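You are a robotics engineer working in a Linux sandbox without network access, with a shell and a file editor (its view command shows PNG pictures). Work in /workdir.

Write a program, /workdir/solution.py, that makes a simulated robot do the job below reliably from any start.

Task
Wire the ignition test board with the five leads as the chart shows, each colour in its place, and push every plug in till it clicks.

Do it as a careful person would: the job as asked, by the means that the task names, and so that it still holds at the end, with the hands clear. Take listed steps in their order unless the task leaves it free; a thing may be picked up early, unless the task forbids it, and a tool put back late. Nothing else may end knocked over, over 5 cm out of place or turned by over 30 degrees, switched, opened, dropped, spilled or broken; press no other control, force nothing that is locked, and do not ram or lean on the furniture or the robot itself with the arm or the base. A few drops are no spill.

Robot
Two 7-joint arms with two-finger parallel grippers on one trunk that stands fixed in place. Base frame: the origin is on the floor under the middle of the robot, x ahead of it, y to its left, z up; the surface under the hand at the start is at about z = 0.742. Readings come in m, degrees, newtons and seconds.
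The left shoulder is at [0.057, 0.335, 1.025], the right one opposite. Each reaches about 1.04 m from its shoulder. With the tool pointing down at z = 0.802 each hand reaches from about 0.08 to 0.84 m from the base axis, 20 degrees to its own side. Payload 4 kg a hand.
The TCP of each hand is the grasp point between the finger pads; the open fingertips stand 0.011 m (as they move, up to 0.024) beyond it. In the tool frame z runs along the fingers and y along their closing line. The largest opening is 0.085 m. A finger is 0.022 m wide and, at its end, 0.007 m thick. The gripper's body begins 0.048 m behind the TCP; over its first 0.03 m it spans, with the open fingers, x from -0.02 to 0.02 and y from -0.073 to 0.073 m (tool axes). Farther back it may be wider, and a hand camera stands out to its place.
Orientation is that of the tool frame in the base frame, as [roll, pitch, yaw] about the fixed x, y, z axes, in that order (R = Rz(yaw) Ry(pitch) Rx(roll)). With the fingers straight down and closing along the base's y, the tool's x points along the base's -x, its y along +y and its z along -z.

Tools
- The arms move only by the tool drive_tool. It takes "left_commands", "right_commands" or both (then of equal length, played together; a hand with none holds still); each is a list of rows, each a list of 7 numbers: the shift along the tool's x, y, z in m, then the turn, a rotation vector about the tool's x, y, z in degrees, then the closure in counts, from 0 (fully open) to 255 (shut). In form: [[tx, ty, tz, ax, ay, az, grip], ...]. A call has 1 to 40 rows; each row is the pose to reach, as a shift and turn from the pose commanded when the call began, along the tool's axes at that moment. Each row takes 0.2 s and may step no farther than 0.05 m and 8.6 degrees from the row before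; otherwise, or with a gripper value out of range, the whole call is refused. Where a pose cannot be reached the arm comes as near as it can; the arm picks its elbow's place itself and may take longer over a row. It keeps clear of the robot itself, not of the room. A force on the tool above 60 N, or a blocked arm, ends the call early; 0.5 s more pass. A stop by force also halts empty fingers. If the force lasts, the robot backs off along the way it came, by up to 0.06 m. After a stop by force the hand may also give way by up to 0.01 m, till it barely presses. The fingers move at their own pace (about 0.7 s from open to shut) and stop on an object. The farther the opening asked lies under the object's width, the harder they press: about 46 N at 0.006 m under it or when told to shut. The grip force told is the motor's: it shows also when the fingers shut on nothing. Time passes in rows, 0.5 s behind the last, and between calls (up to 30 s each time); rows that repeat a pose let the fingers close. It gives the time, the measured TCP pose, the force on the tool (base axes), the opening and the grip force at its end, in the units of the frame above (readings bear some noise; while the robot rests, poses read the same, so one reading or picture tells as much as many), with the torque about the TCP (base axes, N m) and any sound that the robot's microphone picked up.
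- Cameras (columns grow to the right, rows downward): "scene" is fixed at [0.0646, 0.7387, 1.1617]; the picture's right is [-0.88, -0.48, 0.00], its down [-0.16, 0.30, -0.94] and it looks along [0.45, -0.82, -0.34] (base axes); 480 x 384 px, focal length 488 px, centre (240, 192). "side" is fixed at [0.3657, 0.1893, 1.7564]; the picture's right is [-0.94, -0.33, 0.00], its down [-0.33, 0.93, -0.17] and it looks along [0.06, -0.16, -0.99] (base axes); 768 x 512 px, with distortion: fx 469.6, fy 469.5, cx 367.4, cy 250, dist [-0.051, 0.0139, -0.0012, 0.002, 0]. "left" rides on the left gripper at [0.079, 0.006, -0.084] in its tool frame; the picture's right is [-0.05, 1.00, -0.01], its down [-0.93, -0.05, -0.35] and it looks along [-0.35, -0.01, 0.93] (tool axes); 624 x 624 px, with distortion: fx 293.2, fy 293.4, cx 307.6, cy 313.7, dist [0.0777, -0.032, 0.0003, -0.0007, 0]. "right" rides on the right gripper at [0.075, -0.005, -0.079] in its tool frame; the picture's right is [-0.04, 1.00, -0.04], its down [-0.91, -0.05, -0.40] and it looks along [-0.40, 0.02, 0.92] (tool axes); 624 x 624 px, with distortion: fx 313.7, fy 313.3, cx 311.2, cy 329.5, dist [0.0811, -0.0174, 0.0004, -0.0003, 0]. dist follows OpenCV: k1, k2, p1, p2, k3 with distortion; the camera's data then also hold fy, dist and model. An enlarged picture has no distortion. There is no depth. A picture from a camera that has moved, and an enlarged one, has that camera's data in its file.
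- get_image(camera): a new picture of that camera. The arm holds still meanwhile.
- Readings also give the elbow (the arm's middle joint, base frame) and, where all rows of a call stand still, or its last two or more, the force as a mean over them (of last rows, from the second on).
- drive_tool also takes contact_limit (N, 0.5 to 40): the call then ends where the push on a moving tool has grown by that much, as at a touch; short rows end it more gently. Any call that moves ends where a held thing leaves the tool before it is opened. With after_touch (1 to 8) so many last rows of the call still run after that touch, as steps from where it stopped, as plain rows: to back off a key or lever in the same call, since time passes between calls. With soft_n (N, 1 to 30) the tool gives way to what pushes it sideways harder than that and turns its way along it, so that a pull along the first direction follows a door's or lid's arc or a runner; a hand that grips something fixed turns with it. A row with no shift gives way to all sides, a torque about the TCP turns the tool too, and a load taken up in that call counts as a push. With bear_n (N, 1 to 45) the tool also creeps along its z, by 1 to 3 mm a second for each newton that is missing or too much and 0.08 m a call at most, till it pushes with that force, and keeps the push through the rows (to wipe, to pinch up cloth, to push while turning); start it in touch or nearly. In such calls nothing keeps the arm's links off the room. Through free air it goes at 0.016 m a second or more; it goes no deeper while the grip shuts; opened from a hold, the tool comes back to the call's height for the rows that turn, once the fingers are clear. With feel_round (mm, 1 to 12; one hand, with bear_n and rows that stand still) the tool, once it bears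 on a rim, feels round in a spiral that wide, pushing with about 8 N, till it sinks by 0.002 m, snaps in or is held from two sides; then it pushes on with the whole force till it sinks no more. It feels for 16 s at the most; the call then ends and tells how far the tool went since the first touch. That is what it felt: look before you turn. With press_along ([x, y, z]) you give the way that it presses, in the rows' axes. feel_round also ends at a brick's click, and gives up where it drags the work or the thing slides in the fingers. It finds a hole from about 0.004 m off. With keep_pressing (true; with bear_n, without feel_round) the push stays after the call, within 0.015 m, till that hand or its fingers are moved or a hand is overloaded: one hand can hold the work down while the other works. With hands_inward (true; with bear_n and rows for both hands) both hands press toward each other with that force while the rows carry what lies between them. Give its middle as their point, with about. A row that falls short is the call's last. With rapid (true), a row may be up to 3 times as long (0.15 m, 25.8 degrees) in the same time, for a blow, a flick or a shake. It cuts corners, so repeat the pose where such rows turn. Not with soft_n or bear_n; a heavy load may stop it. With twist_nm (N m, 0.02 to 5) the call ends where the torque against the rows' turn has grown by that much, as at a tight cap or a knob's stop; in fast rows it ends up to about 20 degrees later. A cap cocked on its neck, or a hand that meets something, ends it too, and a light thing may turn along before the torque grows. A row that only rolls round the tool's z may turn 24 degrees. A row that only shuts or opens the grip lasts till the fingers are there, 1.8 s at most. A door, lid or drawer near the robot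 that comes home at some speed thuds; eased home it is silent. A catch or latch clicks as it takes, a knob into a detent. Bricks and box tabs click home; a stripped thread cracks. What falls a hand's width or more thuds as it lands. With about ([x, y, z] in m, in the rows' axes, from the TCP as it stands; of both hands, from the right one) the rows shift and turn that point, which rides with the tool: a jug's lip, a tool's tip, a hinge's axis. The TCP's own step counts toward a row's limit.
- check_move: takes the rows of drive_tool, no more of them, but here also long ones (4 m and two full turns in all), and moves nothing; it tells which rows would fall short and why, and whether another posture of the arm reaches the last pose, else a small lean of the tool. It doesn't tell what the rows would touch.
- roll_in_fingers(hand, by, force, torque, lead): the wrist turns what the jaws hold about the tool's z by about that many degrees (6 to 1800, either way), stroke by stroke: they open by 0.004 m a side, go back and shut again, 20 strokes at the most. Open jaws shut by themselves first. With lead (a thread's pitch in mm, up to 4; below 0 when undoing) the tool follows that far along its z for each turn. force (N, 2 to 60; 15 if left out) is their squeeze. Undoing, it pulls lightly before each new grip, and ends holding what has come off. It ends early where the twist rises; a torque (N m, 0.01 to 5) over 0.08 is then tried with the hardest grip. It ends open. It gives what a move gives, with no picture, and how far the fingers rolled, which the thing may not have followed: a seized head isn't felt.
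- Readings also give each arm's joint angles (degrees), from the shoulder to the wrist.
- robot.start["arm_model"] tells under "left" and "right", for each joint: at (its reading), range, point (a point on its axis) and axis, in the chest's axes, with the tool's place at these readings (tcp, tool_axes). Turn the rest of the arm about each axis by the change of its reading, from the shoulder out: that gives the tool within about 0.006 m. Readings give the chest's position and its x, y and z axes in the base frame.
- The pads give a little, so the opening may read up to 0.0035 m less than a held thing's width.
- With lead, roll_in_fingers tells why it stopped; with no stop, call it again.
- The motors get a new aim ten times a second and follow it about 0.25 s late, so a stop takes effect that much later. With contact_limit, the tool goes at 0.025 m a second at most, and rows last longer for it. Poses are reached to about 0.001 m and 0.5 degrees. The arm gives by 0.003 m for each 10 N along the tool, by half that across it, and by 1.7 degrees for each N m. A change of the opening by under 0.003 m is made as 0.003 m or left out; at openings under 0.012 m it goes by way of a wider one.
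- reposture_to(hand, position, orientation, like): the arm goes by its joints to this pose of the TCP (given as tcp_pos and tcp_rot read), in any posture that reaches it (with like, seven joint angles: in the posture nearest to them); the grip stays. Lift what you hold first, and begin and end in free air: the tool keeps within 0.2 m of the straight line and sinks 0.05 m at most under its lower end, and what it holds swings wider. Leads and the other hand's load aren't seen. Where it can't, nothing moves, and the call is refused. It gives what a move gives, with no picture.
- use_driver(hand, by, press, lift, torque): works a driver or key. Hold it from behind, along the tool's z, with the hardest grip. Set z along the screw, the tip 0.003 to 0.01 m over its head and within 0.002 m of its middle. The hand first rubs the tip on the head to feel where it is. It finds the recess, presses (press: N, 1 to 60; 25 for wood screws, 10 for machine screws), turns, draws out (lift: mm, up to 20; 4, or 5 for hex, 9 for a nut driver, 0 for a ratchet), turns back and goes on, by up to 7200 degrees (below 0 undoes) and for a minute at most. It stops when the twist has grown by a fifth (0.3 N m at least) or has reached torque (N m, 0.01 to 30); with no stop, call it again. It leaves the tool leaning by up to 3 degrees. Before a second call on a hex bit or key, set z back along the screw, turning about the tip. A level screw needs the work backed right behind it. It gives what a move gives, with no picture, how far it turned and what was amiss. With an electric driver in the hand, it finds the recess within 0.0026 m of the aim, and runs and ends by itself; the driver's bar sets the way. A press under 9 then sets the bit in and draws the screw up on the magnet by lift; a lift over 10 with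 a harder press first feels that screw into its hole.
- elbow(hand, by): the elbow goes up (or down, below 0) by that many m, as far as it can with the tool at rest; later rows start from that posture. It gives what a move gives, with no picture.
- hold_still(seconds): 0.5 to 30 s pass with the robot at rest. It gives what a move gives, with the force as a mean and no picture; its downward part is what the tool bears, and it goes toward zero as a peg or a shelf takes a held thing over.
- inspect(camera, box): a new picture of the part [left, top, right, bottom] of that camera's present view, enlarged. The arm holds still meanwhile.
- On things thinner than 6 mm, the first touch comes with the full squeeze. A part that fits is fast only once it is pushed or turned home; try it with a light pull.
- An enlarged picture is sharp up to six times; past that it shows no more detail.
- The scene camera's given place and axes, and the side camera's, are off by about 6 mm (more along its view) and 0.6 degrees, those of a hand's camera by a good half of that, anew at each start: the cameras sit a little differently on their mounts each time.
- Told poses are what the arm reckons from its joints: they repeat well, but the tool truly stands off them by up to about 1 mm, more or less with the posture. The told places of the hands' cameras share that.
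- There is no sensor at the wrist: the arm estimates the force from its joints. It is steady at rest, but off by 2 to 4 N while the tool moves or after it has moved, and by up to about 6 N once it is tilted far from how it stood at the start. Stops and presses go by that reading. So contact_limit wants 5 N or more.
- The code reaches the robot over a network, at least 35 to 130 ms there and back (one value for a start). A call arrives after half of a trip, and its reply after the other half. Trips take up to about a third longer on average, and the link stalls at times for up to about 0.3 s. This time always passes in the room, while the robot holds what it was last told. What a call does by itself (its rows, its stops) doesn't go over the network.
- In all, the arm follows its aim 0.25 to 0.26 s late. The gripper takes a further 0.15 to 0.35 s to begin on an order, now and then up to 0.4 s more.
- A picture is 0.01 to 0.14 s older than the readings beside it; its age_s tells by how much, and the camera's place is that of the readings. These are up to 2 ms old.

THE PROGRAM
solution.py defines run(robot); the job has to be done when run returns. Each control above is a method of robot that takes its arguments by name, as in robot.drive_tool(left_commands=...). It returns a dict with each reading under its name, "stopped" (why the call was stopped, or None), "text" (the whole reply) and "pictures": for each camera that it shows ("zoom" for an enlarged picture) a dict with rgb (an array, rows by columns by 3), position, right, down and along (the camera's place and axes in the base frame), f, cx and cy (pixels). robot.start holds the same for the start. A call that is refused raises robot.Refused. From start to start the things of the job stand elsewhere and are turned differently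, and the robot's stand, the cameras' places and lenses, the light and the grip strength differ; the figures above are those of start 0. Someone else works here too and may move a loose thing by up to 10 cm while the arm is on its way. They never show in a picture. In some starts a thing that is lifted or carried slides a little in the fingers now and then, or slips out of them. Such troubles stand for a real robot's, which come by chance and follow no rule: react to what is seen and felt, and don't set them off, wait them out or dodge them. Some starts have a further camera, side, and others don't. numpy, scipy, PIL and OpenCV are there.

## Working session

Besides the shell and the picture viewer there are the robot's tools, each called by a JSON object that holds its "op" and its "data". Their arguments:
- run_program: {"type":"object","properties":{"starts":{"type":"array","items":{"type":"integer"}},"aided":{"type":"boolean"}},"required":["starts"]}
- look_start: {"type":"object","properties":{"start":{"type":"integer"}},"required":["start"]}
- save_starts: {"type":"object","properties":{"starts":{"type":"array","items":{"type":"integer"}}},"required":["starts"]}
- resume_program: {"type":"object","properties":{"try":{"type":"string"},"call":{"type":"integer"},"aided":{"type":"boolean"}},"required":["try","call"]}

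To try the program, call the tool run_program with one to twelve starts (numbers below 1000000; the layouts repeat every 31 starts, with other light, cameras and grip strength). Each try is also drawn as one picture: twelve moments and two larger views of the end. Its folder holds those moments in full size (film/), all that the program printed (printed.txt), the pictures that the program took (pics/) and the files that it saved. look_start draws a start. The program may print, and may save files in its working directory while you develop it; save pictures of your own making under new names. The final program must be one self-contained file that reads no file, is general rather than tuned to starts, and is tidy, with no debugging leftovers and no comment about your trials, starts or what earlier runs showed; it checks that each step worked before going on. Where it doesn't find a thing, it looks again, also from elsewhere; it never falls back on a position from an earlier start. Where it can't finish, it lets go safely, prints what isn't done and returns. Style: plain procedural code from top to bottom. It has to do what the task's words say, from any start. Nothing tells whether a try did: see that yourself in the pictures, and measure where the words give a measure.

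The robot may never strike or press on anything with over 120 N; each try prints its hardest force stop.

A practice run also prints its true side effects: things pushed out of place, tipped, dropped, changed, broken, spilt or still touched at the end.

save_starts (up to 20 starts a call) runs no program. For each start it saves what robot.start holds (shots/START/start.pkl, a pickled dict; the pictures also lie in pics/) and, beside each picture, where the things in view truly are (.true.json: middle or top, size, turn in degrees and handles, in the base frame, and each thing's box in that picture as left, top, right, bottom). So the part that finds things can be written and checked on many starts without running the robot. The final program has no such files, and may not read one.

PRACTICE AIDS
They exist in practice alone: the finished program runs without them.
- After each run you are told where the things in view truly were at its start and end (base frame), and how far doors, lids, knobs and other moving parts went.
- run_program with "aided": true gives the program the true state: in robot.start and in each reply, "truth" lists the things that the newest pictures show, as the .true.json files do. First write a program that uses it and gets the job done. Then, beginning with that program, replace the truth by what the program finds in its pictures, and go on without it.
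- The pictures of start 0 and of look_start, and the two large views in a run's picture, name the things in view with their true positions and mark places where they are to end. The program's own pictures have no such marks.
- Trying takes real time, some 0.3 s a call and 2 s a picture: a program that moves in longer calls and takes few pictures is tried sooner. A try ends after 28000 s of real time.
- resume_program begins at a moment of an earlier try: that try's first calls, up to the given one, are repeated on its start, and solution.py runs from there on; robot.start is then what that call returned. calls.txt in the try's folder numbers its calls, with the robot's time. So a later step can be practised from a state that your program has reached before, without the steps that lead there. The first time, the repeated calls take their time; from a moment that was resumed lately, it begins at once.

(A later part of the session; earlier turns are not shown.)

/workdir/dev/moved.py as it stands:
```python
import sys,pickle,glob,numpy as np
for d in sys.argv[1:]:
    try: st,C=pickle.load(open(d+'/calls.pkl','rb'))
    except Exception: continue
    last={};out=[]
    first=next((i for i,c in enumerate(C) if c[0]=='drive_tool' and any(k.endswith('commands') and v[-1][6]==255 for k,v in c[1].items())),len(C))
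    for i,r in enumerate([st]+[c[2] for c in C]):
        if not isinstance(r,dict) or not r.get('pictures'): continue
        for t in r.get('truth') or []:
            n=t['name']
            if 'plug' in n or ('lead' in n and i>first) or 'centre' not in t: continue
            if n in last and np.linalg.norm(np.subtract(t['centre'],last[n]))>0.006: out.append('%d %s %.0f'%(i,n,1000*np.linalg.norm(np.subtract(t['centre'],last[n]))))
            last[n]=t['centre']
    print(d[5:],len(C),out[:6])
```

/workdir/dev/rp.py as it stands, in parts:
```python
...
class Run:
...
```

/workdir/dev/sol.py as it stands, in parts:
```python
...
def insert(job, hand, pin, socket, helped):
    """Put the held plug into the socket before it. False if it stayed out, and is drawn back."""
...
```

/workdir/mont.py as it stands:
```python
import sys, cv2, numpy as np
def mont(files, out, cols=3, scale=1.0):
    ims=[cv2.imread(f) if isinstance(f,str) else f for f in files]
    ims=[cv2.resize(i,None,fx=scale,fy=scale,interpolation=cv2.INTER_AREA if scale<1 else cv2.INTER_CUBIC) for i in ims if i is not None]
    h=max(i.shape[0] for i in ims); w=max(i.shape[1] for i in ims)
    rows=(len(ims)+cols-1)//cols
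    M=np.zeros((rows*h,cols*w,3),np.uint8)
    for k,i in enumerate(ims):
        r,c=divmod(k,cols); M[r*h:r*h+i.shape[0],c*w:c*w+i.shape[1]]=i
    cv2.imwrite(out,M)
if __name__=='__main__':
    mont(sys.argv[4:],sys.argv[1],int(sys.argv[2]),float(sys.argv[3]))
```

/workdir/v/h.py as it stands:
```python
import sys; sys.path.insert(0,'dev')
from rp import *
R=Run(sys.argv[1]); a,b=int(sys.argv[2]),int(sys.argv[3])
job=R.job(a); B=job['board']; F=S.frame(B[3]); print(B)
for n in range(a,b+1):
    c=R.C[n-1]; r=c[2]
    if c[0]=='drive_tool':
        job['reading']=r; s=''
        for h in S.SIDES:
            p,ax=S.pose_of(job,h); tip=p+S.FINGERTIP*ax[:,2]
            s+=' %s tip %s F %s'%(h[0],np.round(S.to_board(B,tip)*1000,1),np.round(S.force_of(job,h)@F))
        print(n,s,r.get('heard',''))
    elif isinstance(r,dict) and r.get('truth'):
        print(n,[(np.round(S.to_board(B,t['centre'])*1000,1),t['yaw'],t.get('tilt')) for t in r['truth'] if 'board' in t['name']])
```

{"op": "run_program", "data": {"starts": [15,33,38,36,32,35,41,42,43,45], "aided": true}}

```text
start 15: the program ran to its end; ended at 1420 s after 828 calls; force stops 0; side effects: none; picture: runs/037_start15/film.png
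truly, at the start (base frame, m): red lead middle [0.493, -0.001, 0.737]; red plug middle [0.581, -0.01, 0.739], turned -90.0 degrees; red plug middle [0.619, -0.022, 0.739], turned -92.0 degrees; orange lead middle [0.421, -0.204, 0.734]; orange plug middle [0.499, -0.094, 0.739], turned -34.0 degrees; orange plug middle [0.508, -0.172, 0.74], turned -54.0 degrees; green lead middle [0.454, 0.213, 0.736]; green plug middle [0.557, 0.265, 0.739], turned -66.0 degrees; green plug middle [0.567, 0.17, 0.739], turned -120.0 degrees; blue lead middle [0.541, -0.161, 0.736]; blue plug middle [0.637, -0.097, 0.739], turned -69.0 degrees; blue plug middle [0.656, -0.145, 0.739], turned -69.0 degrees; yellow lead middle [0.495, 0.061, 0.737]; yellow plug middle [0.589, 0.109, 0.739], turned -88.0 degrees; yellow plug middle [0.608, 0.071, 0.739], turned -38.0 degrees; ignition test board middle [0.734, 0.0, 0.807], turned -78.0 degrees
truly, at the end (base frame, m): red lead middle [0.61, -0.227, 0.746]; red plug middle [0.714, -0.245, 0.761], turned -79.0 degrees; red plug middle [0.697, -0.159, 0.762], turned -84.0 degrees; orange lead middle [0.578, -0.123, 0.75]; orange plug middle [0.679, -0.072, 0.762], turned -79.0 degrees; orange plug middle [0.689, -0.122, 0.762], turned -78.0 degrees; green lead middle [0.661, -0.147, 0.751]; green plug middle [0.672, -0.036, 0.761], turned -79.0 degrees; green plug middle [0.707, -0.209, 0.762], turned -78.0 degrees; blue lead middle [0.544, 0.073, 0.752]; blue plug middle [0.637, 0.136, 0.761], turned -80.0 degrees; blue plug middle [0.657, 0.036, 0.762], turned 101.0 degrees; yellow lead middle [0.53, 0.124, 0.751]; yellow plug middle [0.624, 0.2, 0.761], turned -79.0 degrees; yellow plug middle [0.65, 0.073, 0.761], turned -76.0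 degrees; long head nut middle [0.437, 0.464, 0.758], turned -82.0 degrees
10 of 10 plugs are home.

start 33: the program ran to its end; ended at 1616 s after 1012 calls; force stops 0; side effects: none; picture: runs/037_start33/film.png
truly, at the start (base frame, m): red lead middle [0.428, -0.086, 0.746]; red plug middle [0.524, -0.126, 0.748], turned -133.0 degrees; red plug middle [0.513, -0.175, 0.748], turned -138.0 degrees; orange lead middle [0.323, -0.304, 0.744]; orange plug middle [0.455, -0.298, 0.748], turned -102.0 degrees; orange plug middle [0.41, -0.34, 0.748], turned -88.0 degrees; green lead middle [0.466, 0.043, 0.744]; green plug middle [0.549, 0.146, 0.748], turned -39.0 degrees; green plug middle [0.567, 0.053, 0.748], turned -36.0 degrees; blue lead middle [0.416, -0.176, 0.744]; blue plug middle [0.485, -0.276, 0.748], turned -161.0 degrees; blue plug middle [0.451, -0.27, 0.748], turned -132.0 degrees; yellow lead middle [0.399, -0.018, 0.745]; yellow plug middle [0.529, -0.029, 0.748], turned -104.0 degrees; yellow plug middle [0.479, -0.029, 0.748], turned -81.0 degrees; ignition test board middle [0.613, -0.134, 0.816], turned -97.0 degrees
truly, at the end (base frame, m): red lead middle [0.413, -0.31, 0.754]; red plug middle [0.527, -0.273, 0.77], turned -97.0 degrees; red plug middle [0.517, -0.36, 0.77], turned -97.0 degrees; orange lead middle [0.432, -0.207, 0.752]; orange plug middle [0.533, -0.236, 0.77], turned -98.0 degrees; orange plug middle [0.539, -0.185, 0.77], turned -97.0 degrees; green lead middle [0.428, -0.231, 0.758]; green plug middle [0.544, -0.148, 0.77], turned -97.0 degrees; green plug middle [0.522, -0.323, 0.77], turned -97.0 degrees; blue lead middle [0.502, 0.016, 0.764]; blue plug middle [0.554, -0.075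, 0.77], turned -97.0 degrees; blue plug middle [0.565, 0.027, 0.77], turned -94.0 degrees; yellow lead middle [0.468, 0.051, 0.763]; yellow plug middle [0.558, -0.038, 0.77], turned -98.0 degrees; yellow plug middle [0.574, 0.091, 0.77], turned 82.0 degrees; dowel sleeve middle [0.44, 0.412, 0.76], turned -131.0 degrees
10 of 10 plugs are home.

start 38: the program ran to its end; ended at 1549 s after 937 calls; force stops 1, the hardest at 65 N; side effects: none; picture: runs/037_start38/film.png
truly, at the start (base frame, m): red lead middle [0.403, 0.039, 0.734]; red plug middle [0.514, 0.069, 0.737], turned -108.0 degrees; red plug middle [0.504, -0.037, 0.737], turned -131.0 degrees; orange lead middle [0.427, -0.271, 0.734]; orange plug middle [0.506, -0.181, 0.737], turned -65.0 degrees; orange plug middle [0.553, -0.265, 0.737], turned -73.0 degrees; green lead middle [0.384, 0.237, 0.734]; green plug middle [0.496, 0.208, 0.737], turned -126.0 degrees; green plug middle [0.456, 0.138, 0.737], turned -147.0 degrees; blue lead middle [0.373, -0.153, 0.734]; blue plug middle [0.458, -0.086, 0.737], turned -85.0 degrees; blue plug middle [0.486, -0.119, 0.737], turned -77.0 degrees; yellow lead middle [0.318, 0.079, 0.734]; yellow plug middle [0.439, 0.117, 0.737], turned -112.0 degrees; yellow plug middle [0.406, -0.026, 0.737], turned -120.0 degrees; dowel sleeve middle [0.418, 0.423, 0.749], turned -48.0 degrees
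truly, at the end (base frame, m): red lead middle [0.645, -0.209, 0.746]; red plug middle [0.756, -0.212, 0.761], turned -70.0 degrees; red plug middle [0.724, -0.125, 0.761], turned -70.0 degrees; orange lead middle [0.597, -0.106, 0.746]; orange plug middle [0.692, -0.037, 0.761], turned -70.0 degrees; orange plug middle [0.71, -0.088, 0.761], turned -70.0 degrees; green lead middle [0.612, -0.112, 0.75]; green plug middle [0.678, -0.001, 0.761], turned -70.0 degrees; green plug middle [0.742, -0.175, 0.761], turned -70.0 degrees; blue lead middle [0.527, 0.093, 0.751]; blue plug middle [0.652, 0.073, 0.761], turned 110.0 degrees; blue plug middle [0.615, 0.174, 0.761], turned 110.0 degrees; yellow lead middle [0.514, 0.131, 0.745]; yellow plug middle [0.591, 0.238, 0.761], turned -70.0 degrees; yellow plug middle [0.638, 0.109, 0.761], turned -70.0 degrees; dowel sleeve middle [0.418, 0.423, 0.749], turned -48.0 degrees
10 of 10 plugs are home.

start 36: the program ran to its end; ended at 1625 s after 970 calls; force stops 1, the hardest at 80 N; side effects: none; picture: runs/037_start36/film.png
truly, at the start (base frame, m): red lead middle [0.447, 0.157, 0.75]; red plug middle [0.522, 0.224, 0.754], turned -80.0 degrees; red plug middle [0.571, 0.194, 0.754], turned -51.0 degrees; orange lead middle [0.471, -0.129, 0.75]; orange plug middle [0.542, -0.017, 0.754], turned -49.0 degrees; orange plug middle [0.573, -0.096, 0.754], turned -31.0 degrees; green lead middle [0.323, 0.388, 0.75]; green plug middle [0.459, 0.417, 0.754], turned -107.0 degrees; green plug middle [0.388, 0.343, 0.754], turned -39.0 degrees; blue lead middle [0.474, 0.043, 0.75]; blue plug middle [0.596, 0.067, 0.754], turned -77.0 degrees; blue plug middle [0.57, 0.03, 0.754],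 turned -52.0 degrees; yellow lead middle [0.376, 0.288, 0.75]; yellow plug middle [0.47, 0.368, 0.754], turned -55.0 degrees; yellow plug middle [0.495, 0.272, 0.754], turned -104.0 degrees; ignition test board middle [0.679, 0.124, 0.832], turned -80.0 degrees
truly, at the end (base frame, m): red lead middle [0.536, -0.075, 0.762]; red plug middle [0.632, -0.142, 0.779], turned -96.0 degrees; red plug middle [0.642, -0.043, 0.779], turned -95.0 degrees; orange lead middle [0.541, 0.031, 0.76]; orange plug middle [0.646, -0.001, 0.779], turned -96.0 degrees; orange plug middle [0.652, 0.056, 0.779], turned -96.0 degrees; green lead middle [0.544, 0.012, 0.763]; green plug middle [0.656, 0.098, 0.779], turned -96.0 degrees; green plug middle [0.636, -0.101, 0.779], turned -96.0 degrees; blue lead middle [0.569, 0.251, 0.76]; blue plug middle [0.664, 0.182, 0.779], turned -96.0 degrees; blue plug middle [0.675, 0.297, 0.779], turned -96.0 degrees; yellow lead middle [0.567, 0.307, 0.762]; yellow plug middle [0.683, 0.37, 0.779], turned -96.0 degrees; yellow plug middle [0.668, 0.224, 0.779], turned -96.0 degrees; dowel sleeve middle [0.429, 0.609, 0.765], turned -40.0 degrees
10 of 10 plugs are home.

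start 32: the program ran to its end; ended at 1555 s after 923 calls; force stops 1, the hardest at 64 N; side effects: none; picture: runs/037_start32/film.png
truly, at the start (base frame, m): red lead middle [0.484, 0.102, 0.749]; red plug middle [0.596, 0.079, 0.753], turned -125.0 degrees; red plug middle [0.57, 0.006, 0.753], turned -125.0 degrees; orange lead middle [0.434, -0.141, 0.75]; orange plug middle [0.542, -0.142, 0.753], turned -108.0 degrees; orange plug middle [0.553, -0.183, 0.753], turned -101.0 degrees; green lead middle [0.415, 0.334, 0.749]; green plug middle [0.54, 0.286, 0.753], turned -107.0 degrees; green plug middle [0.47, 0.247, 0.753], turned -118.0 degrees; blue lead middle [0.455, -0.081, 0.75]; blue plug middle [0.573, -0.036, 0.753], turned -79.0 degrees; blue plug middle [0.565, -0.081, 0.753], turned -75.0 degrees; yellow lead middle [0.393, 0.181, 0.749]; yellow plug middle [0.455, 0.222, 0.753], turned -114.0 degrees; yellow plug middle [0.53, 0.198, 0.753], turned -96.0 degrees; ignition test board middle [0.69, 0.088, 0.832], turned -82.0 degrees
truly, at the end (base frame, m): red lead middle [0.704, -0.146, 0.76]; red plug middle [0.777, -0.045, 0.779], turned -61.0 degrees; red plug middle [0.826, -0.134, 0.779], turned -61.0 degrees; orange lead middle [0.647, -0.04, 0.76]; orange plug middle [0.727, 0.043, 0.779], turned -61.0 degrees; orange plug middle [0.756, -0.008, 0.779], turned -61.0 degrees; green lead middle [0.677, -0.053, 0.772]; green plug middle [0.805, -0.097, 0.779], turned -60.0 degrees; green plug middle [0.706, 0.081, 0.779], turned -60.0 degrees; blue lead middle [0.548, 0.157, 0.763]; blue plug middle [0.664, 0.156, 0.779], turned -61.0 degrees; blue plug middle [0.605, 0.257, 0.779], turned -61.0 degrees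; yellow lead middle [0.525, 0.21, 0.76]; yellow plug middle [0.643, 0.193, 0.779], turned -61.0 degrees; yellow plug middle [0.571, 0.323, 0.779], turned -61.0 degrees; head washer middle [0.408, 0.504, 0.765], turned -53.0 degrees
10 of 10 plugs are home.

start 35: the program ran to its end; ended at 1169 s after 639 calls; force stops 0; side effects: none; picture: runs/037_start35/film.png
truly, at the start (base frame, m): red lead middle [0.489, 0.003, 0.749]; red plug middle [0.565, 0.08, 0.752], turned -78.0 degrees; red plug middle [0.618, 0.02, 0.752], turned -74.0 degrees; orange lead middle [0.479, -0.163, 0.749]; orange plug middle [0.603, -0.184, 0.752], turned -101.0 degrees; orange plug middle [0.558, -0.232, 0.752], turned -145.0 degrees; green lead middle [0.425, 0.291, 0.749]; green plug middle [0.547, 0.337, 0.752], turned -76.0 degrees; green plug middle [0.526, 0.283, 0.752], turned -68.0 degrees; blue lead middle [0.481, -0.153, 0.751]; blue plug middle [0.573, -0.082, 0.752], turned -71.0 degrees; blue plug middle [0.596, -0.13, 0.753], turned -48.0 degrees; yellow lead middle [0.397, 0.133, 0.749]; yellow plug middle [0.468, 0.206, 0.752], turned -93.0 degrees; yellow plug middle [0.536, 0.118, 0.752], turned -95.0 degrees; head washer middle [0.427, 0.462, 0.764], turned -69.0 degrees
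truly, at the end (base frame, m): red lead middle [0.536, -0.183, 0.76]; red plug middle [0.644, -0.125, 0.777], turned -86.0 degrees; red plug middle [0.651, -0.221, 0.777], turned -86.0 degrees; orange lead middle [0.529, -0.08, 0.761]; orange plug middle [0.636, -0.029, 0.777], turned -86.0 degrees; orange plug middle [0.641, -0.085, 0.777], turned -86.0 degrees; green lead middle [0.545, -0.097, 0.767]; green plug middle [0.648, -0.181, 0.777], turned 104.0 degrees; green plug middle [0.634, 0.011, 0.777], turned -86.0 degrees; blue lead middle [0.524, 0.138, 0.761]; blue plug middle [0.628, 0.092, 0.777], turned -86.0 degrees; blue plug middle [0.619, 0.204, 0.777], turned -85.0 degrees; yellow lead middle [0.511, 0.191, 0.758]; yellow plug middle [0.614, 0.274, 0.777], turned -86.0 degrees; yellow plug middle [0.624, 0.133, 0.777], turned -86.0 degrees; head washer middle [0.427, 0.462, 0.764], turned -69.0 degrees
10 of 10 plugs are home.

start 41: the program ran to its end; ended at 1537 s after 953 calls; force stops 1, the hardest at 60 N; side effects: none; picture: runs/037_start41/film.png
truly, at the start (base frame, m): red lead middle [0.365, -0.095, 0.738]; red plug middle [0.471, -0.032, 0.739], turned -76.0 degrees; red plug middle [0.475, -0.086, 0.739], turned -68.0 degrees; orange lead middle [0.474, -0.344, 0.735]; orange plug middle [0.541, -0.258, 0.739], turned -51.0 degrees; orange plug middle [0.613, -0.344, 0.739], turned -88.0 degrees; green lead middle [0.361, 0.265, 0.735]; green plug middle [0.486, 0.323, 0.739], turned -69.0 degrees; green plug middle [0.442, 0.154, 0.739], turned -132.0 degrees; blue lead middle [0.42, -0.178, 0.737]; blue plug middle [0.522, -0.162, 0.739], turned -39.0 degrees; blue plug middle [0.522, -0.218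, 0.739], turned -96.0 degrees; yellow lead middle [0.393, 0.075, 0.735]; yellow plug middle [0.518, 0.144, 0.739], turned -69.0 degrees; yellow plug middle [0.488, 0.043, 0.739], turned -70.0 degrees; plug cap middle [0.507, 0.457, 0.765], turned -118.0 degrees
truly, at the end (base frame, m): red lead middle [0.597, -0.261, 0.747]; red plug middle [0.72, -0.277, 0.765], turned 109.0 degrees; red plug middle [0.688, -0.181, 0.765], turned 109.0 degrees; orange lead middle [0.567, -0.151, 0.745]; orange plug middle [0.674, -0.14, 0.765], turned -71.0 degrees; orange plug middle [0.655, -0.085, 0.765], turned -71.0 degrees; green lead middle [0.617, -0.165, 0.755]; green plug middle [0.641, -0.044, 0.765], turned -71.0 degrees; green plug middle [0.707, -0.236, 0.765], turned 26.0 degrees; blue lead middle [0.486, 0.071, 0.749]; blue plug middle [0.576, 0.148, 0.765], turned -71.0 degrees; blue plug middle [0.614, 0.037, 0.765], turned -71.0 degrees; yellow lead middle [0.473, 0.132, 0.751]; yellow plug middle [0.552, 0.219, 0.765], turned -71.0 degrees; yellow plug middle [0.6, 0.077, 0.765], turned -71.0 degrees; plug cap middle [0.507, 0.457, 0.765], turned -118.0 degrees
10 of 10 plugs are home.

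start 42: the program ran to its end; ended at 1472 s after 847 calls; force stops 0; side effects: none; picture: runs/037_start42/film.png
truly, at the start (base frame, m): red lead middle [0.368, -0.029, 0.746]; red plug middle [0.49, -0.044, 0.749], turned -109.0 degrees; red plug middle [0.46, -0.088, 0.749], turned -105.0 degrees; orange lead middle [0.33, -0.198, 0.745]; orange plug middle [0.436, -0.253, 0.749], turned -116.0 degrees; orange plug middle [0.413, -0.27, 0.749], turned -128.0 degrees; green lead middle [0.352, 0.175, 0.746]; green plug middle [0.47, 0.196, 0.749], turned -92.0 degrees; green plug middle [0.461, 0.153, 0.749], turned -85.0 degrees; blue lead middle [0.386, -0.106, 0.746]; blue plug middle [0.497, -0.14, 0.749], turned -118.0 degrees; blue plug middle [0.472, -0.186, 0.749], turned -121.0 degrees; yellow lead middle [0.395, 0.115, 0.746]; yellow plug middle [0.508, 0.1, 0.749], turned -111.0 degrees; yellow plug middle [0.495, 0.049, 0.749], turned -113.0 degrees; dowel sleeve middle [0.527, 0.402, 0.761], turned -80.0 degrees
truly, at the end (base frame, m): red lead middle [0.408, -0.192, 0.758]; red plug middle [0.506, -0.264, 0.772], turned 78.0 degrees; red plug middle [0.525, -0.172, 0.772], turned 78.0 degrees; orange lead middle [0.44, -0.078, 0.755]; orange plug middle [0.533, -0.134, 0.772], turned -102.0 degrees; orange plug middle [0.545, -0.081, 0.772], turned -102.0 degrees; green lead middle [0.435, -0.133, 0.764]; green plug middle [0.514, -0.225, 0.772], turned 134.0 degrees; green plug middle [0.552, -0.042, 0.772], turned -102.0 degrees; blue lead middle [0.475, 0.122, 0.779]; blue plug middle [0.568, 0.035, 0.772], turned -102.0 degrees; blue plug middle [0.59, 0.141, 0.772], turned 78.0 degrees; yellow lead middle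 [0.486, 0.159, 0.77]; yellow plug middle [0.577, 0.074, 0.772], turned -102.0 degrees; yellow plug middle [0.604, 0.209, 0.772], turned 78.0 degrees; dowel sleeve middle [0.518, 0.451, 0.761], turned -80.0 degrees
10 of 10 plugs are home.

start 43: the program ran to its end; ended at 1474 s after 832 calls; force stops 0; side effects: none; picture: runs/037_start43/film.png
truly, at the start (base frame, m): red lead middle [0.42, 0.045, 0.742]; red plug middle [0.548, 0.051, 0.745], turned -81.0 degrees; red plug middle [0.496, -0.039, 0.745], turned -116.0 degrees; orange lead middle [0.398, -0.131, 0.743]; orange plug middle [0.5, -0.186, 0.745], turned -130.0 degrees; orange plug middle [0.465, -0.224, 0.745], turned -129.0 degrees; green lead middle [0.45, 0.304, 0.742]; green plug middle [0.581, 0.294, 0.745], turned -101.0 degrees; green plug middle [0.522, 0.233, 0.745], turned -94.0 degrees; blue lead middle [0.387, -0.106, 0.743]; blue plug middle [0.491, -0.062, 0.745], turned -83.0 degrees; blue plug middle [0.505, -0.114, 0.745], turned -84.0 degrees; yellow lead middle [0.446, 0.165, 0.742]; yellow plug middle [0.533, 0.144, 0.745], turned -143.0 degrees; yellow plug middle [0.556, 0.109, 0.745], turned -91.0 degrees; long head nut middle [0.558, 0.458, 0.763], turned -116.0 degrees
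truly, at the end (base frame, m): red lead middle [0.446, -0.192, 0.749]; red plug middle [0.54, -0.247, 0.768], turned -98.0 degrees; red plug middle [0.552, -0.159, 0.768], turned -98.0 degrees; orange lead middle [0.457, -0.098, 0.752]; orange plug middle [0.557, -0.122, 0.768], turned -98.0 degrees; orange plug middle [0.564, -0.071, 0.767], turned -98.0 degrees; green lead middle [0.454, -0.104, 0.753]; green plug middle [0.569, -0.034, 0.768], turned -98.0 degrees; green plug middle [0.545, -0.21, 0.767], turned -98.0 degrees; blue lead middle [0.477, 0.106, 0.753]; blue plug middle [0.593, 0.142, 0.768], turned -98.0 degrees; blue plug middle [0.579, 0.04, 0.768], turned -98.0 degrees; yellow lead middle [0.487, 0.165, 0.752]; yellow plug middle [0.602, 0.207, 0.767], turned -98.0 degrees; yellow plug middle [0.584, 0.077, 0.768], turned -98.0 degrees; head washer middle [0.506, 0.483, 0.758], turned -116.0 degrees
10 of 10 plugs are home.

start 45: the program ran to its end; ended at 1982 s after 1194 calls; force stops 0; side effects: none; picture: runs/037_start45/film.png
truly, at the start (base frame, m): red lead middle [0.484, -0.022, 0.752]; red plug middle [0.595, -0.045, 0.756], turned -112.0 degrees; red plug middle [0.59, -0.069, 0.756], turned -110.0 degrees; orange lead middle [0.565, -0.289, 0.752]; orange plug middle [0.646, -0.216, 0.756], turned -87.0 degrees; orange plug middle [0.702, -0.315, 0.756], turned -91.0 degrees; green lead middle [0.376, 0.162, 0.751]; green plug middle [0.507, 0.139, 0.756], turned -111.0 degrees; green plug middle [0.455, 0.131, 0.756], turned -81.0 degrees; blue lead middle [0.428, -0.13, 0.752]; blue plug middle [0.555, -0.147, 0.756], turned -109.0 degrees; blue plug middle [0.509, -0.2, 0.756], turned -134.0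 degrees; yellow lead middle [0.558, 0.035, 0.752]; yellow plug middle [0.642, 0.123, 0.756], turned -28.0 degrees; yellow plug middle [0.655, 0.063, 0.756], turned -29.0 degrees; ignition test board middle [0.747, 0.038, 0.83], turned -89.0 degrees
truly, at the end (base frame, m): red lead middle [0.635, -0.136, 0.763]; red plug middle [0.739, -0.197, 0.78], turned 83.0 degrees; red plug middle [0.751, -0.101, 0.78], turned 82.0 degrees; orange lead middle [0.647, -0.031, 0.774]; orange plug middle [0.755, -0.06, 0.78], turned -97.0 degrees; orange plug middle [0.763, -0.005, 0.78], turned 82.0 degrees; green lead middle [0.653, -0.048, 0.762]; green plug middle [0.768, 0.036, 0.78], turned -97.0 degrees; green plug middle [0.744, -0.157, 0.78], turned -97.0 degrees; blue lead middle [0.675, 0.18, 0.762]; blue plug middle [0.793, 0.228, 0.78], turned -97.0 degrees; blue plug middle [0.779, 0.117, 0.78], turned -97.0 degrees; yellow lead middle [0.698, 0.242, 0.762]; yellow plug middle [0.784, 0.157, 0.78], turned -97.0 degrees; yellow plug middle [0.802, 0.299, 0.78], turned -97.0 degrees; dowel sleeve middle [0.454, 0.478, 0.766], turned -77.0 degrees
10 of 10 plugs are home.
```

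```bash
cd /workdir; rm -rf dev/src_v6; cp -r src dev/src_v6; python3 dev/story.py runs/037* | grep -v '^[0-9]* [a-z]([^)]*) [0-9]*[lr]\( out([^)]*)\)\?\( felt[0-9.]*\)\? \*$' | cut -c1-230; python3 dev/moved.py runs/037* | sed "s/'[0-9]* dowel sleeve [0-9]*',\? \?//g"; grep -n "passed its limit" runs/037*/log.txt | cut -c1-150; grep -h steadying runs/037*/log.txt | tr -d '[]' | awk '{printf "%d/%d ",$3,$5}'
```

```text
== runs/037_start15
234 g(-106,96,6 y79) 9r blocked cord 2.4 lay(-156,84 y12)
267 g(-126,126,6 y42) 9r slid1.5 STOP@318 the arm was blocked (hand WEAK@319 *
342 r(-82,48,6 y-71) 8r width None missed
484 r(-70,78,10 y-56) 8r blocked
501 b(-50,-100,6 y27) 3r blocked cord 3.1 lay(-104,-168 y12)
533 b(-74,-54,10 y19) 3l blocked cord 2.7 out(-126,70 c-0.29)
565 b(-102,48,10 y49) 3l width 0.0156 out(-140,280 c-0.21) *
742 r(-98,-182,10 y-48) 10r slid1.3 STOP@795 the arm was blocked (hand WEAK@796 * SEATS
== runs/037_start32
243 b(-130,170,6 y98) 1l * STOP@289 the force on the tool pas BOARD SEATS
423 r(-164,-258,6 y-16) 10r lay(-130,-224 y29)
455 r(-118,-234,6 y14) 10r lay(-126,-186 y29)
487 r(-122,-202,6 y22) 10r STOP@521 the arm was blocked (hand WEAK@522 *
609 g(-132,122,6 y89) 9r lay(-134,-192 y29)
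645 g(-116,-198,6 y-8) 9r width 0.0172 STOP@681 the arm was blocked (hand *
703 o(-204,-148,6 y-98) 7r blocked
720 o(-188,-160,6 y-83) 7r blocked
737 o(-202,-148,6 y-98) 7r blocked cord 2.3 out(-152,-50 c-0.25)
774 o(-150,-204,6 y89) 7r width 0.0140 out(-124,-18 c-0.29) slid1.3 *
853 o(-92,56,6 y67) 6r * SEATS
== runs/037_start33
119 y(-126,232,10 y45) 0l blocked cord 3.1 lay(-204,216 y53)
157 y(-216,222,10 y90) 0l blocked cord 2.5 lay(-184,170 y38)
196 y(-202,178,16 y75) 0l width 0.0155 *
317 b(-150,258,10 y67) 1l blocked cord 3.1 lay(-240,60 y-83)
537 r(-40,-28,6 y-45) 8r blocked cord 3.1 out(-100,-126 c-0.32)
754 r(-106,-90,10 y22) 8r lay(-148,-178 y-8)
792 r(-154,-284,6 y-143) 8r unseen
809 r(-40,-222,10 y15) 8r unseen
826 r(-178,-290,10 y-173) 8r unseen
843 r(-128,-256,10 y37) 8r unseen
860 r(-100,-246,6 y15) 8r unseen
877 r(-50,-224,10 y22) 8r unseen
894 r(-208,-278,10 y-83) 8r unseen
911 r(-114,-138,10 y22) 8r blocked cord 6.5 lay(-128,-202 y-8)
942 r(-112,-130,6 y37) 8r * SEATS
== runs/037_start35
121 y(-104,128,11 y-33) 2l * felt13.6
238 g(-128,-114,6 y-11) 9r * felt13.7
467 o(-132,4,6 y57) 6r * felt13.9
573 r(-104,-260,6 y-26) 10r * felt13.6 SEATS
== runs/037_start36
123 b(-186,194,6 y137) 1r lay(-222,164 y10)
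155 b(-216,180,6 y40) 1l width 0.0173 lay(-142,184 y10)
195 b(-140,184,12 y10) 1l width 0.0176 *
254 o(-98,-90,6 y40) 7r out(-100,-20 c-0.30) * STOP@303 the force on the tool pas BOARD SEATS
454 g(-136,-180,6 y-21) 9r * BOARD SEATS BOARD SEATS
611 y(-228,248,6 y39) 0l out(-86,34 c-0.23) STOP@647 the arm was blocked (hand WEAK@648 *
674 y(-108,54,12 y-36) 2l blocked cord 0.0 lay(-130,200 y-6)
705 y(-110,56,12 y-36) 2l blocked cord 0.0 lay(-128,200 y-6)
735 y(-108,54,12 y-36) 2l blocked cord 1.9 lay(-128,200 y-6)
900 r(-128,-232,6 y-104) 10r * SEATS
== runs/037_start38
301 r(-104,-44,11 y-33) 8r lay(-82,-98 y5)
457 b(-140,-90,6 y12) 3l blocked
474 b(-134,-112,6 y5) 3l blocked
491 o(-74,-276,6 y12) 7r out(-116,14 c-0.26) STOP@528 the force on the tool pas WEAK@529 BOARD SEATS
599 o(-114,-42,16 y13) 7r blocked
735 b(-234,-12,22 y13) 3l blocked cord 2.0 out(-146,94 c-0.26)
766 b(-148,78,6 y20) 1l out(-86,74 c-0.31) * BOARD SEATS
866 b(-124,52,6 y-25) 3l * SEATS
== runs/037_start41
181 b(-104,-178,6 y-7) 3l out(-86,228 c-0.28) * BOARD SEATS
281 b(-122,244,12 y-22) 1l blocked cord 2.0 lay(-130,304 y8) BOARD SEATS
406 r(-80,-146,6 y-22) 8r out(-88,-272 c-0.28) * STOP@451 the force on the tool pas HEARD@451 pop lay(-140,-166 y8) BOARD SEATS
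518 g(-146,246,6 y-35) 5l lay(-118,-0 y18)
674 r(-148,-216,6 y26) 10r out(-100,-144 c-0.32) STOP@714 the arm was blocked (hand WEAK@715 *
738 r(-142,-150,6 y34) 8r STOP@776 the arm was blocked (hand WEAK@777 *
799 g(-152,240,6 y-41) 5l blocked
879 g(-188,94,6 y94) 9r STOP@915 the arm was blocked (hand WEAK@916 * SEATS
== runs/037_start42
127 y(-108,250,11 y-4) 0l width 0.0160 *
187 g(-140,190,6 y-72) 5l blocked
447 g(-156,224,6 y101) 5l blocked
464 o(-102,-252,6 y-42) 7r blocked
483 o(-80,-232,6 y-27) 7r blocked
500 g(-134,202,6 y71) 5l blocked
517 o(-102,-250,6 y-34) 7r blocked cord 2.9 out(-100,-86 c-0.31)
676 g(-158,224,6 y101) 5l blocked cord 3.2 out(-100,0 c-0.32)
776 g(-142,-170,6 y-57) 9r * SEATS
== runs/037_start43
122 y(-104,240,6 y7) 0l blocked cord 6.5 lay(-124,190 y-8)
152 y(-74,244,10 y15) 0l blocked cord 2.5 lay(-102,188 y-8)
366 o(-56,-158,6 y-38) 7r out(-86,30 c-0.24) slid1.3 *
443 o(-102,4,10 y37) 6r blocked cord 2.1 lay(-174,-36 y-8)
532 r(-76,-20,6 y-23) 8r out(-100,-216 c-0.32) lay(-118,-144 y-8)
755 g(-136,-208,6 y-61) 9r * SEATS
== runs/037_start45
243 y(-126,268,6 y106) 0l * BOARD SEATS
338 b(-182,-208,6 y-44) 3l out(-140,250 c-0.25) helped True True False lay(-118,82 y1) BOARD SEATS
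559 r(-162,-112,6 y-8) 10r blocked
576 r(-174,-100,24 y-23) 8r blocked cord 7.3 out(-94,-134 c-0.31)
661 o(-164,-30,6 y45) 6l blocked cord 1.3 lay(-206,-8 y53)
703 o(-210,-8,6 y53) 6r blocked cord 6.9 lay(-214,48 y-7)
739 o(-216,58,6 y45) 6l blocked cord 6.9 lay(-212,-8 y-7)
769 o(-196,24,11 y23) 6l width 0.0172 *
827 r(-180,-102,6 y-97) 10r width 0.0172 out(-88,-148 c-0.28) felt9.0 *
883 r(-178,-90,11 y-82) 8r blocked cord None
913 r(-174,-100,6 y-82) 8r width 0.0139 missed
941 r(-14,-246,6 y-15) 8r unseen BOARD SEATS
999 r(-172,-102,6 y-83) 8r width 0.0139 missed
1028 r(-170,-102,6 y-83) 8r missed cord 0.3 lay(-182,-164 y-8)
1062 r(-162,-96,11 y-68) 8r blocked cord None
1090 r(-160,-98,6 y-68) 8r blocked cord 0.7 lay(-178,-170 y52)
1122 r(-162,-186,11 y15) 8r width 0.0168 * SEATS
037_start15 828 []
037_start32 923 ['308 ignition test board 88']
037_start33 1012 []
037_start35 639 []
037_start36 970 ['312 ignition test board 54']
037_start38 937 ['546 ignition test board 78']
037_start41 953 ['468 ignition test board 49']
037_start42 847 []
037_start43 832 []
037_start45 1194 ['372 ignition test board 99']
runs/037_start32/log.txt:120:[289] stop stopped in row 1 (left hand): the force on the tool passed its limit at 64 N (the readings are from after the 
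runs/037_start36/log.txt:113:[303] stop stopped in row 1 (left hand): the force on the tool passed its limit at 80 N (the readings are from after the 
runs/037_start38/log.txt:212:[528] stop stopped in row 3 (left hand): the force on the tool passed its limit at 65 N (the readings are from after the 
runs/037_start41/log.txt:166:[451] stop stopped in row 1 (left hand): the force on the tool passed its limit at 60 N (the readings are from after the 
6/8 -4/17 7/9 5/10 3/12 -1/12 5/8 0/13 4/10 4/10 4/11 -7/18 -5/17 3/10 4/10 3/12 0/13 3/11 3/11 2/12 0/12 6/7 2/10 5/8 5/10 -6/17 0/13 3/10 5/10 4/11 7/9 -1/14 7/8 8/8 0/13 5/9 8/9 1/11 6/11 8/8 -4/16 6/10 6/7 7/8 5/10 4/8 8/6 7/9 4/11 3/10 6/8 0/10 7/7 4/8 5/8 7/8 6/10 4/10 5/9 6/9 3/9 2/10 4/10 -1/13 -3/14 5/10 7/9 3/10 4/11 7/8 5/9 0/10 5/10 0/12 3/9 1/11 3/10 2/10 7/9 3/10 0/11 -5/16 4/9 0/12 4/8 0/12 4/10 4/10 0/12 3/12 3/10 1/10 5/9 3/12 6/9 -6/16 6/11 4/12 5/11 0/13 6/10 1/13 0/13 
```

```bash
cd /workdir && python3 v/h.py 037_start32 284 293; python3 v/h.py 037_start36 298 307; python3 v/h.py 037_start38 524 540; python3 v/h.py 037_start41 446 455; python3 - <<'E'
import sys; sys.path.insert(0,'dev')
from rp import *
for d,n in (('32',289),('36',303),('38',528),('41',451)):
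    R=Run('037_start'+d)
    print(d,[(k,R.C[k-1][2].get('time'),list(R.C[k-1][1])[0][0],len(list(R.C[k-1][1].values())[0]),R.C[k-1][1].get('bear_n')) for k in range(n-4,n+3)]); print(R.C[n-1][2]['stopped'])
E
```

```text
[0.6313 0.0531 0.7472 7.9313 1.0709]
284  l tip [-23.3 204.   28.7] F [-25.   1.   4.] r tip [ 28.1 121.7  76.1] F [24.  6. 35.] 
285  l tip [-22.7 203.9  28.5] F [-31.   1.   5.] r tip [ 28.1 121.7  76.1] F [24.  6. 35.] 
286  l tip [-19.3 203.8  28.3] F [-27.   2.   3.] r tip [ 28.1 121.7  76.1] F [24.  6. 35.] snap
287  l tip [-18.6 203.5  28. ] F [-5. -1. -3.] r tip [ 28.1 121.7  76.1] F [24.  6. 36.] 
288  l tip [-18.5 203.5  28. ] F [-5. -1. -3.] r tip [ 28.1 121.7  75.7] F [ 4.  1. 10.] 
289  l tip [-23.5 199.9  18. ] F [ -6.  -6. -19.] r tip [ 30.8 120.   77.9] F [ 1. -2.  2.] 
290  l tip [-18.5 203.8  28.6] F [-2.  0.  0.] r tip [ 28.8 122.1  76.5] F [ 0. -0.  1.] 
291  l tip [-29.5 203.7  87.7] F [-1.  0.  1.] r tip [ 28.8 122.1  76.4] F [-0. -0.  1.] 
292  l tip [-29.6 203.6  86.6] F [-2.  0.  1.] r tip [ 27.9 121.6 189.7] F [-1.  0.  0.] 
293 [(array([139.8,  70.3,  84.8]), -61.0, 0)]
[0.6215 0.087  0.7478 9.9031 1.0523]
298  l tip [ 98.4 -50.6  73.9] F [27. -1. 33.] r tip [-19.7 -99.7  27.6] F [-18.  -4.   5.] 
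299  l tip [ 98.4 -50.6  73.9] F [27. -1. 33.] r tip [-17.7 -99.6  27.4] F [-20.  -4.   4.] 
300  l tip [ 98.4 -50.6  73.9] F [27. -1. 33.] r tip [-15.3 -99.6  27.5] F [-20.  -4.   4.] snap
301  l tip [ 98.4 -50.6  73.9] F [26. -1. 34.] r tip [-15.3 -99.8  27.4] F [-9. -2.  1.] 
302  l tip [ 98.3 -50.5  73.5] F [7. 1. 7.] r tip [-15.2 -99.7  27.3] F [-8. -2.  1.] 
303  l tip [100.6 -50.   74.3] F [2. 2. 1.] r tip [ -5.1 -88.   27.7] F [22. 16. -9.] 
304  l tip [ 99.4 -50.9  74.5] F [3. 3. 0.] r tip [ -7.2 -89.2  27.7] F [ 0. -0.  0.] 
305  l tip [ 99.4 -50.9  74.5] F [ 3.  4. -0.] r tip [-24.9 -99.7  86.4] F [-0. -0. -0.] 
306  l tip [ 98.8 -51.  186.7] F [2. 0. 1.] r tip [-25.7 -99.1  86.4] F [-0. -1. -0.] 
307 [(array([115. ,  10.4,  84.2]), -96.0, 0)]
[0.6004 0.0178 0.7323 4.756  0.9732]
524  l tip [ 93.7 -45.3  69.4] F [ 0.  1. -3.] r tip [-40.1 -90.1  26.2] F [-1.  0.  3.] 
525 [(array([59.9, 24.3, 76.7]), -85.0, 0)]
526  l tip [ 93.  -46.2  69.5] F [ 0.  0. -3.] r tip [-31.1 -92.4  26. ] F [ 0. -2.  0.] 
527  l tip [ 93.2 -46.1  69.4] F [ 0.  1. -3.] r tip [-23.7 -92.6  26.9] F [-2. -1.  2.] 
528  l tip [ 93.7 -45.1  69.5] F [-1.  2. -3.] r tip [-23.7 -92.3  26.9] F [-1.  1.  2.] 
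529  l tip [ 89.8 -46.2  69.5] F [10. -0. 16.] r tip [-23.7 -92.5  26.9] F [-0.  0.  2.] 
530  l tip [ 89.5 -46.   69.3] F [18. -1. 28.] r tip [-21.1 -92.7  27.4] F [-2. -1.  2.] 
531  l tip [ 89.5 -46.   69.3] F [18. -1. 27.] r tip [-18.2 -92.5  26.9] F [-1. -1.  3.] 
532  l tip [ 89.5 -46.   69.3] F [18. -1. 28.] r tip [-16.1 -92.5  27.5] F [-1. -1.  2.] 
533  l tip [ 89.5 -46.   69.3] F [18. -1. 28.] r tip [-13.6 -92.7  28. ] F [-0. -0.  2.] 
534  l tip [ 89.6 -46.   69.3] F [18. -1. 28.] r tip [ -9.8 -92.8  27.1] F [ 1. -0.  3.] 
535  l tip [ 89.6 -46.   69.3] F [18. -1. 28.] r tip [ -8.  -92.5  26.9] F [-0. -0.  3.] 
536  l tip [ 89.6 -46.   69.6] F [ 4.  2. 10.] r tip [ -7.9 -92.5  27. ] F [ 0. -0.  3.] 
537  l tip [ 89.7 -46.   69.5] F [4. 2. 9.] r tip [ -7.3 -93.1  26.8] F [-1. -0.  4.] 
538  l tip [ 89.7 -46.   69.5] F [4. 2. 9.] r tip [-17.5 -92.7  87.3] F [ 1. -1.  1.] 
539  l tip [ 86.6 -46.9 192.1] F [ 0.  2. -2.] r tip [-17.6 -92.5  86.7] F [ 0. -2.  2.] 
540 [(array([137.5,  16.8,  76.7]), -70.0, 0)]
[ 0.6005 -0.0268  0.7329  7.7473  1.0673]
446  l tip [102.4 -78.8  76.5] F [26. -5. 34.] r tip [ -18.  -144.4   28.2] F [-12.  -4.   2.] 
447  l tip [102.4 -78.8  76.5] F [26. -5. 34.] r tip [ -15.7 -144.3   28.2] F [-12.  -5.   2.] snap
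448  l tip [102.4 -78.8  76.5] F [26. -5. 34.] r tip [ -15.6 -144.3   28.2] F [-16.  -4.   3.] 
449  l tip [102.4 -78.8  76.5] F [26. -4. 34.] r tip [ -15.7 -144.3   28. ] F [-7. -5.  1.] 
450  l tip [102.5 -79.3  75.9] F [ 7. -3.  9.] r tip [ -15.6 -144.2   28. ] F [-7. -4.  1.] 
451  l tip [102.9 -79.4  76.5] F [ 0. -3. -1.] r tip [ -15.8 -143.8   28.1] F [ 1. -1.  0.] pop
452  l tip [103.4 -79.   76.5] F [-0. -3. -2.] r tip [ -40.9 -144.7   28. ] F [ 0. -3. -2.] 
453  l tip [102.3 -79.2 203.5] F [ 1. -3. -1.] r tip [ -40.7 -144.6   28. ] F [-0. -2. -2.] 
454 [(array([113.1,  19.7,  85.1]), -72.0, 0)]
455  l tip [-99.3 464.3 265. ] F [ 1. -1.  0.] r tip [ -40.7 -144.5   27.9] F [ 0. -2.  0.] 
32 [(285, 493.8, 'l', 8, None), (286, 496.1, 'l', 8, None), (287, 497.2, 'l', 3, None), (288, 498.9, 'r', 6, 9), (289, 500.2, 'l', 1, None), (290, 501.7, 'l', 2, None), (291, 503.3, 'l', 5, None)]
stopped in row 1 (left hand): the force on the tool passed its limit at 64 N (the readings are from after the stop); the commanded pose is now the measured one
36 [(299, 518.7, 'r', 2, None), (300, 519.7, 'r', 2, None), (301, 520.6, 'r', 2, None), (302, 522.4, 'l', 6, 9), (303, 523.3, 'r', 1, None), (304, 525.5, 'r', 2, None), (305, 527.2, 'r', 5, None)]
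stopped in row 1 (left hand): the force on the tool passed its limit at 80 N (the readings are from after the stop); the commanded pose is now the measured one
38 [(524, 903.7, 'l', 13, None), (525, None, 'c', 5, None), (526, 904.7, 'r', 1, None), (527, 907.4, 'r', 8, None), (528, 908.4, 'l', 6, 45), (529, 909.7, 'l', 4, 45), (530, 910.8, 'r', 2, None)]
stopped in row 3 (left hand): the force on the tool passed its limit at 65 N (the readings are from after the stop); the commanded pose is now the measured one
41 [(447, 733.9, 'r', 2, None), (448, 734.9, 'r', 2, None), (449, 735.8, 'r', 2, None), (450, 737.6, 'l', 6, 9), (451, 738.4, 'r', 1, None), (452, 740.8, 'r', 9, None), (453, 742.1, 'l', 4, None)]
stopped in row 1 (left hand): the force on the tool passed its limit at 60 N (the readings are from after the stop); the commanded pose is now the measured one
```

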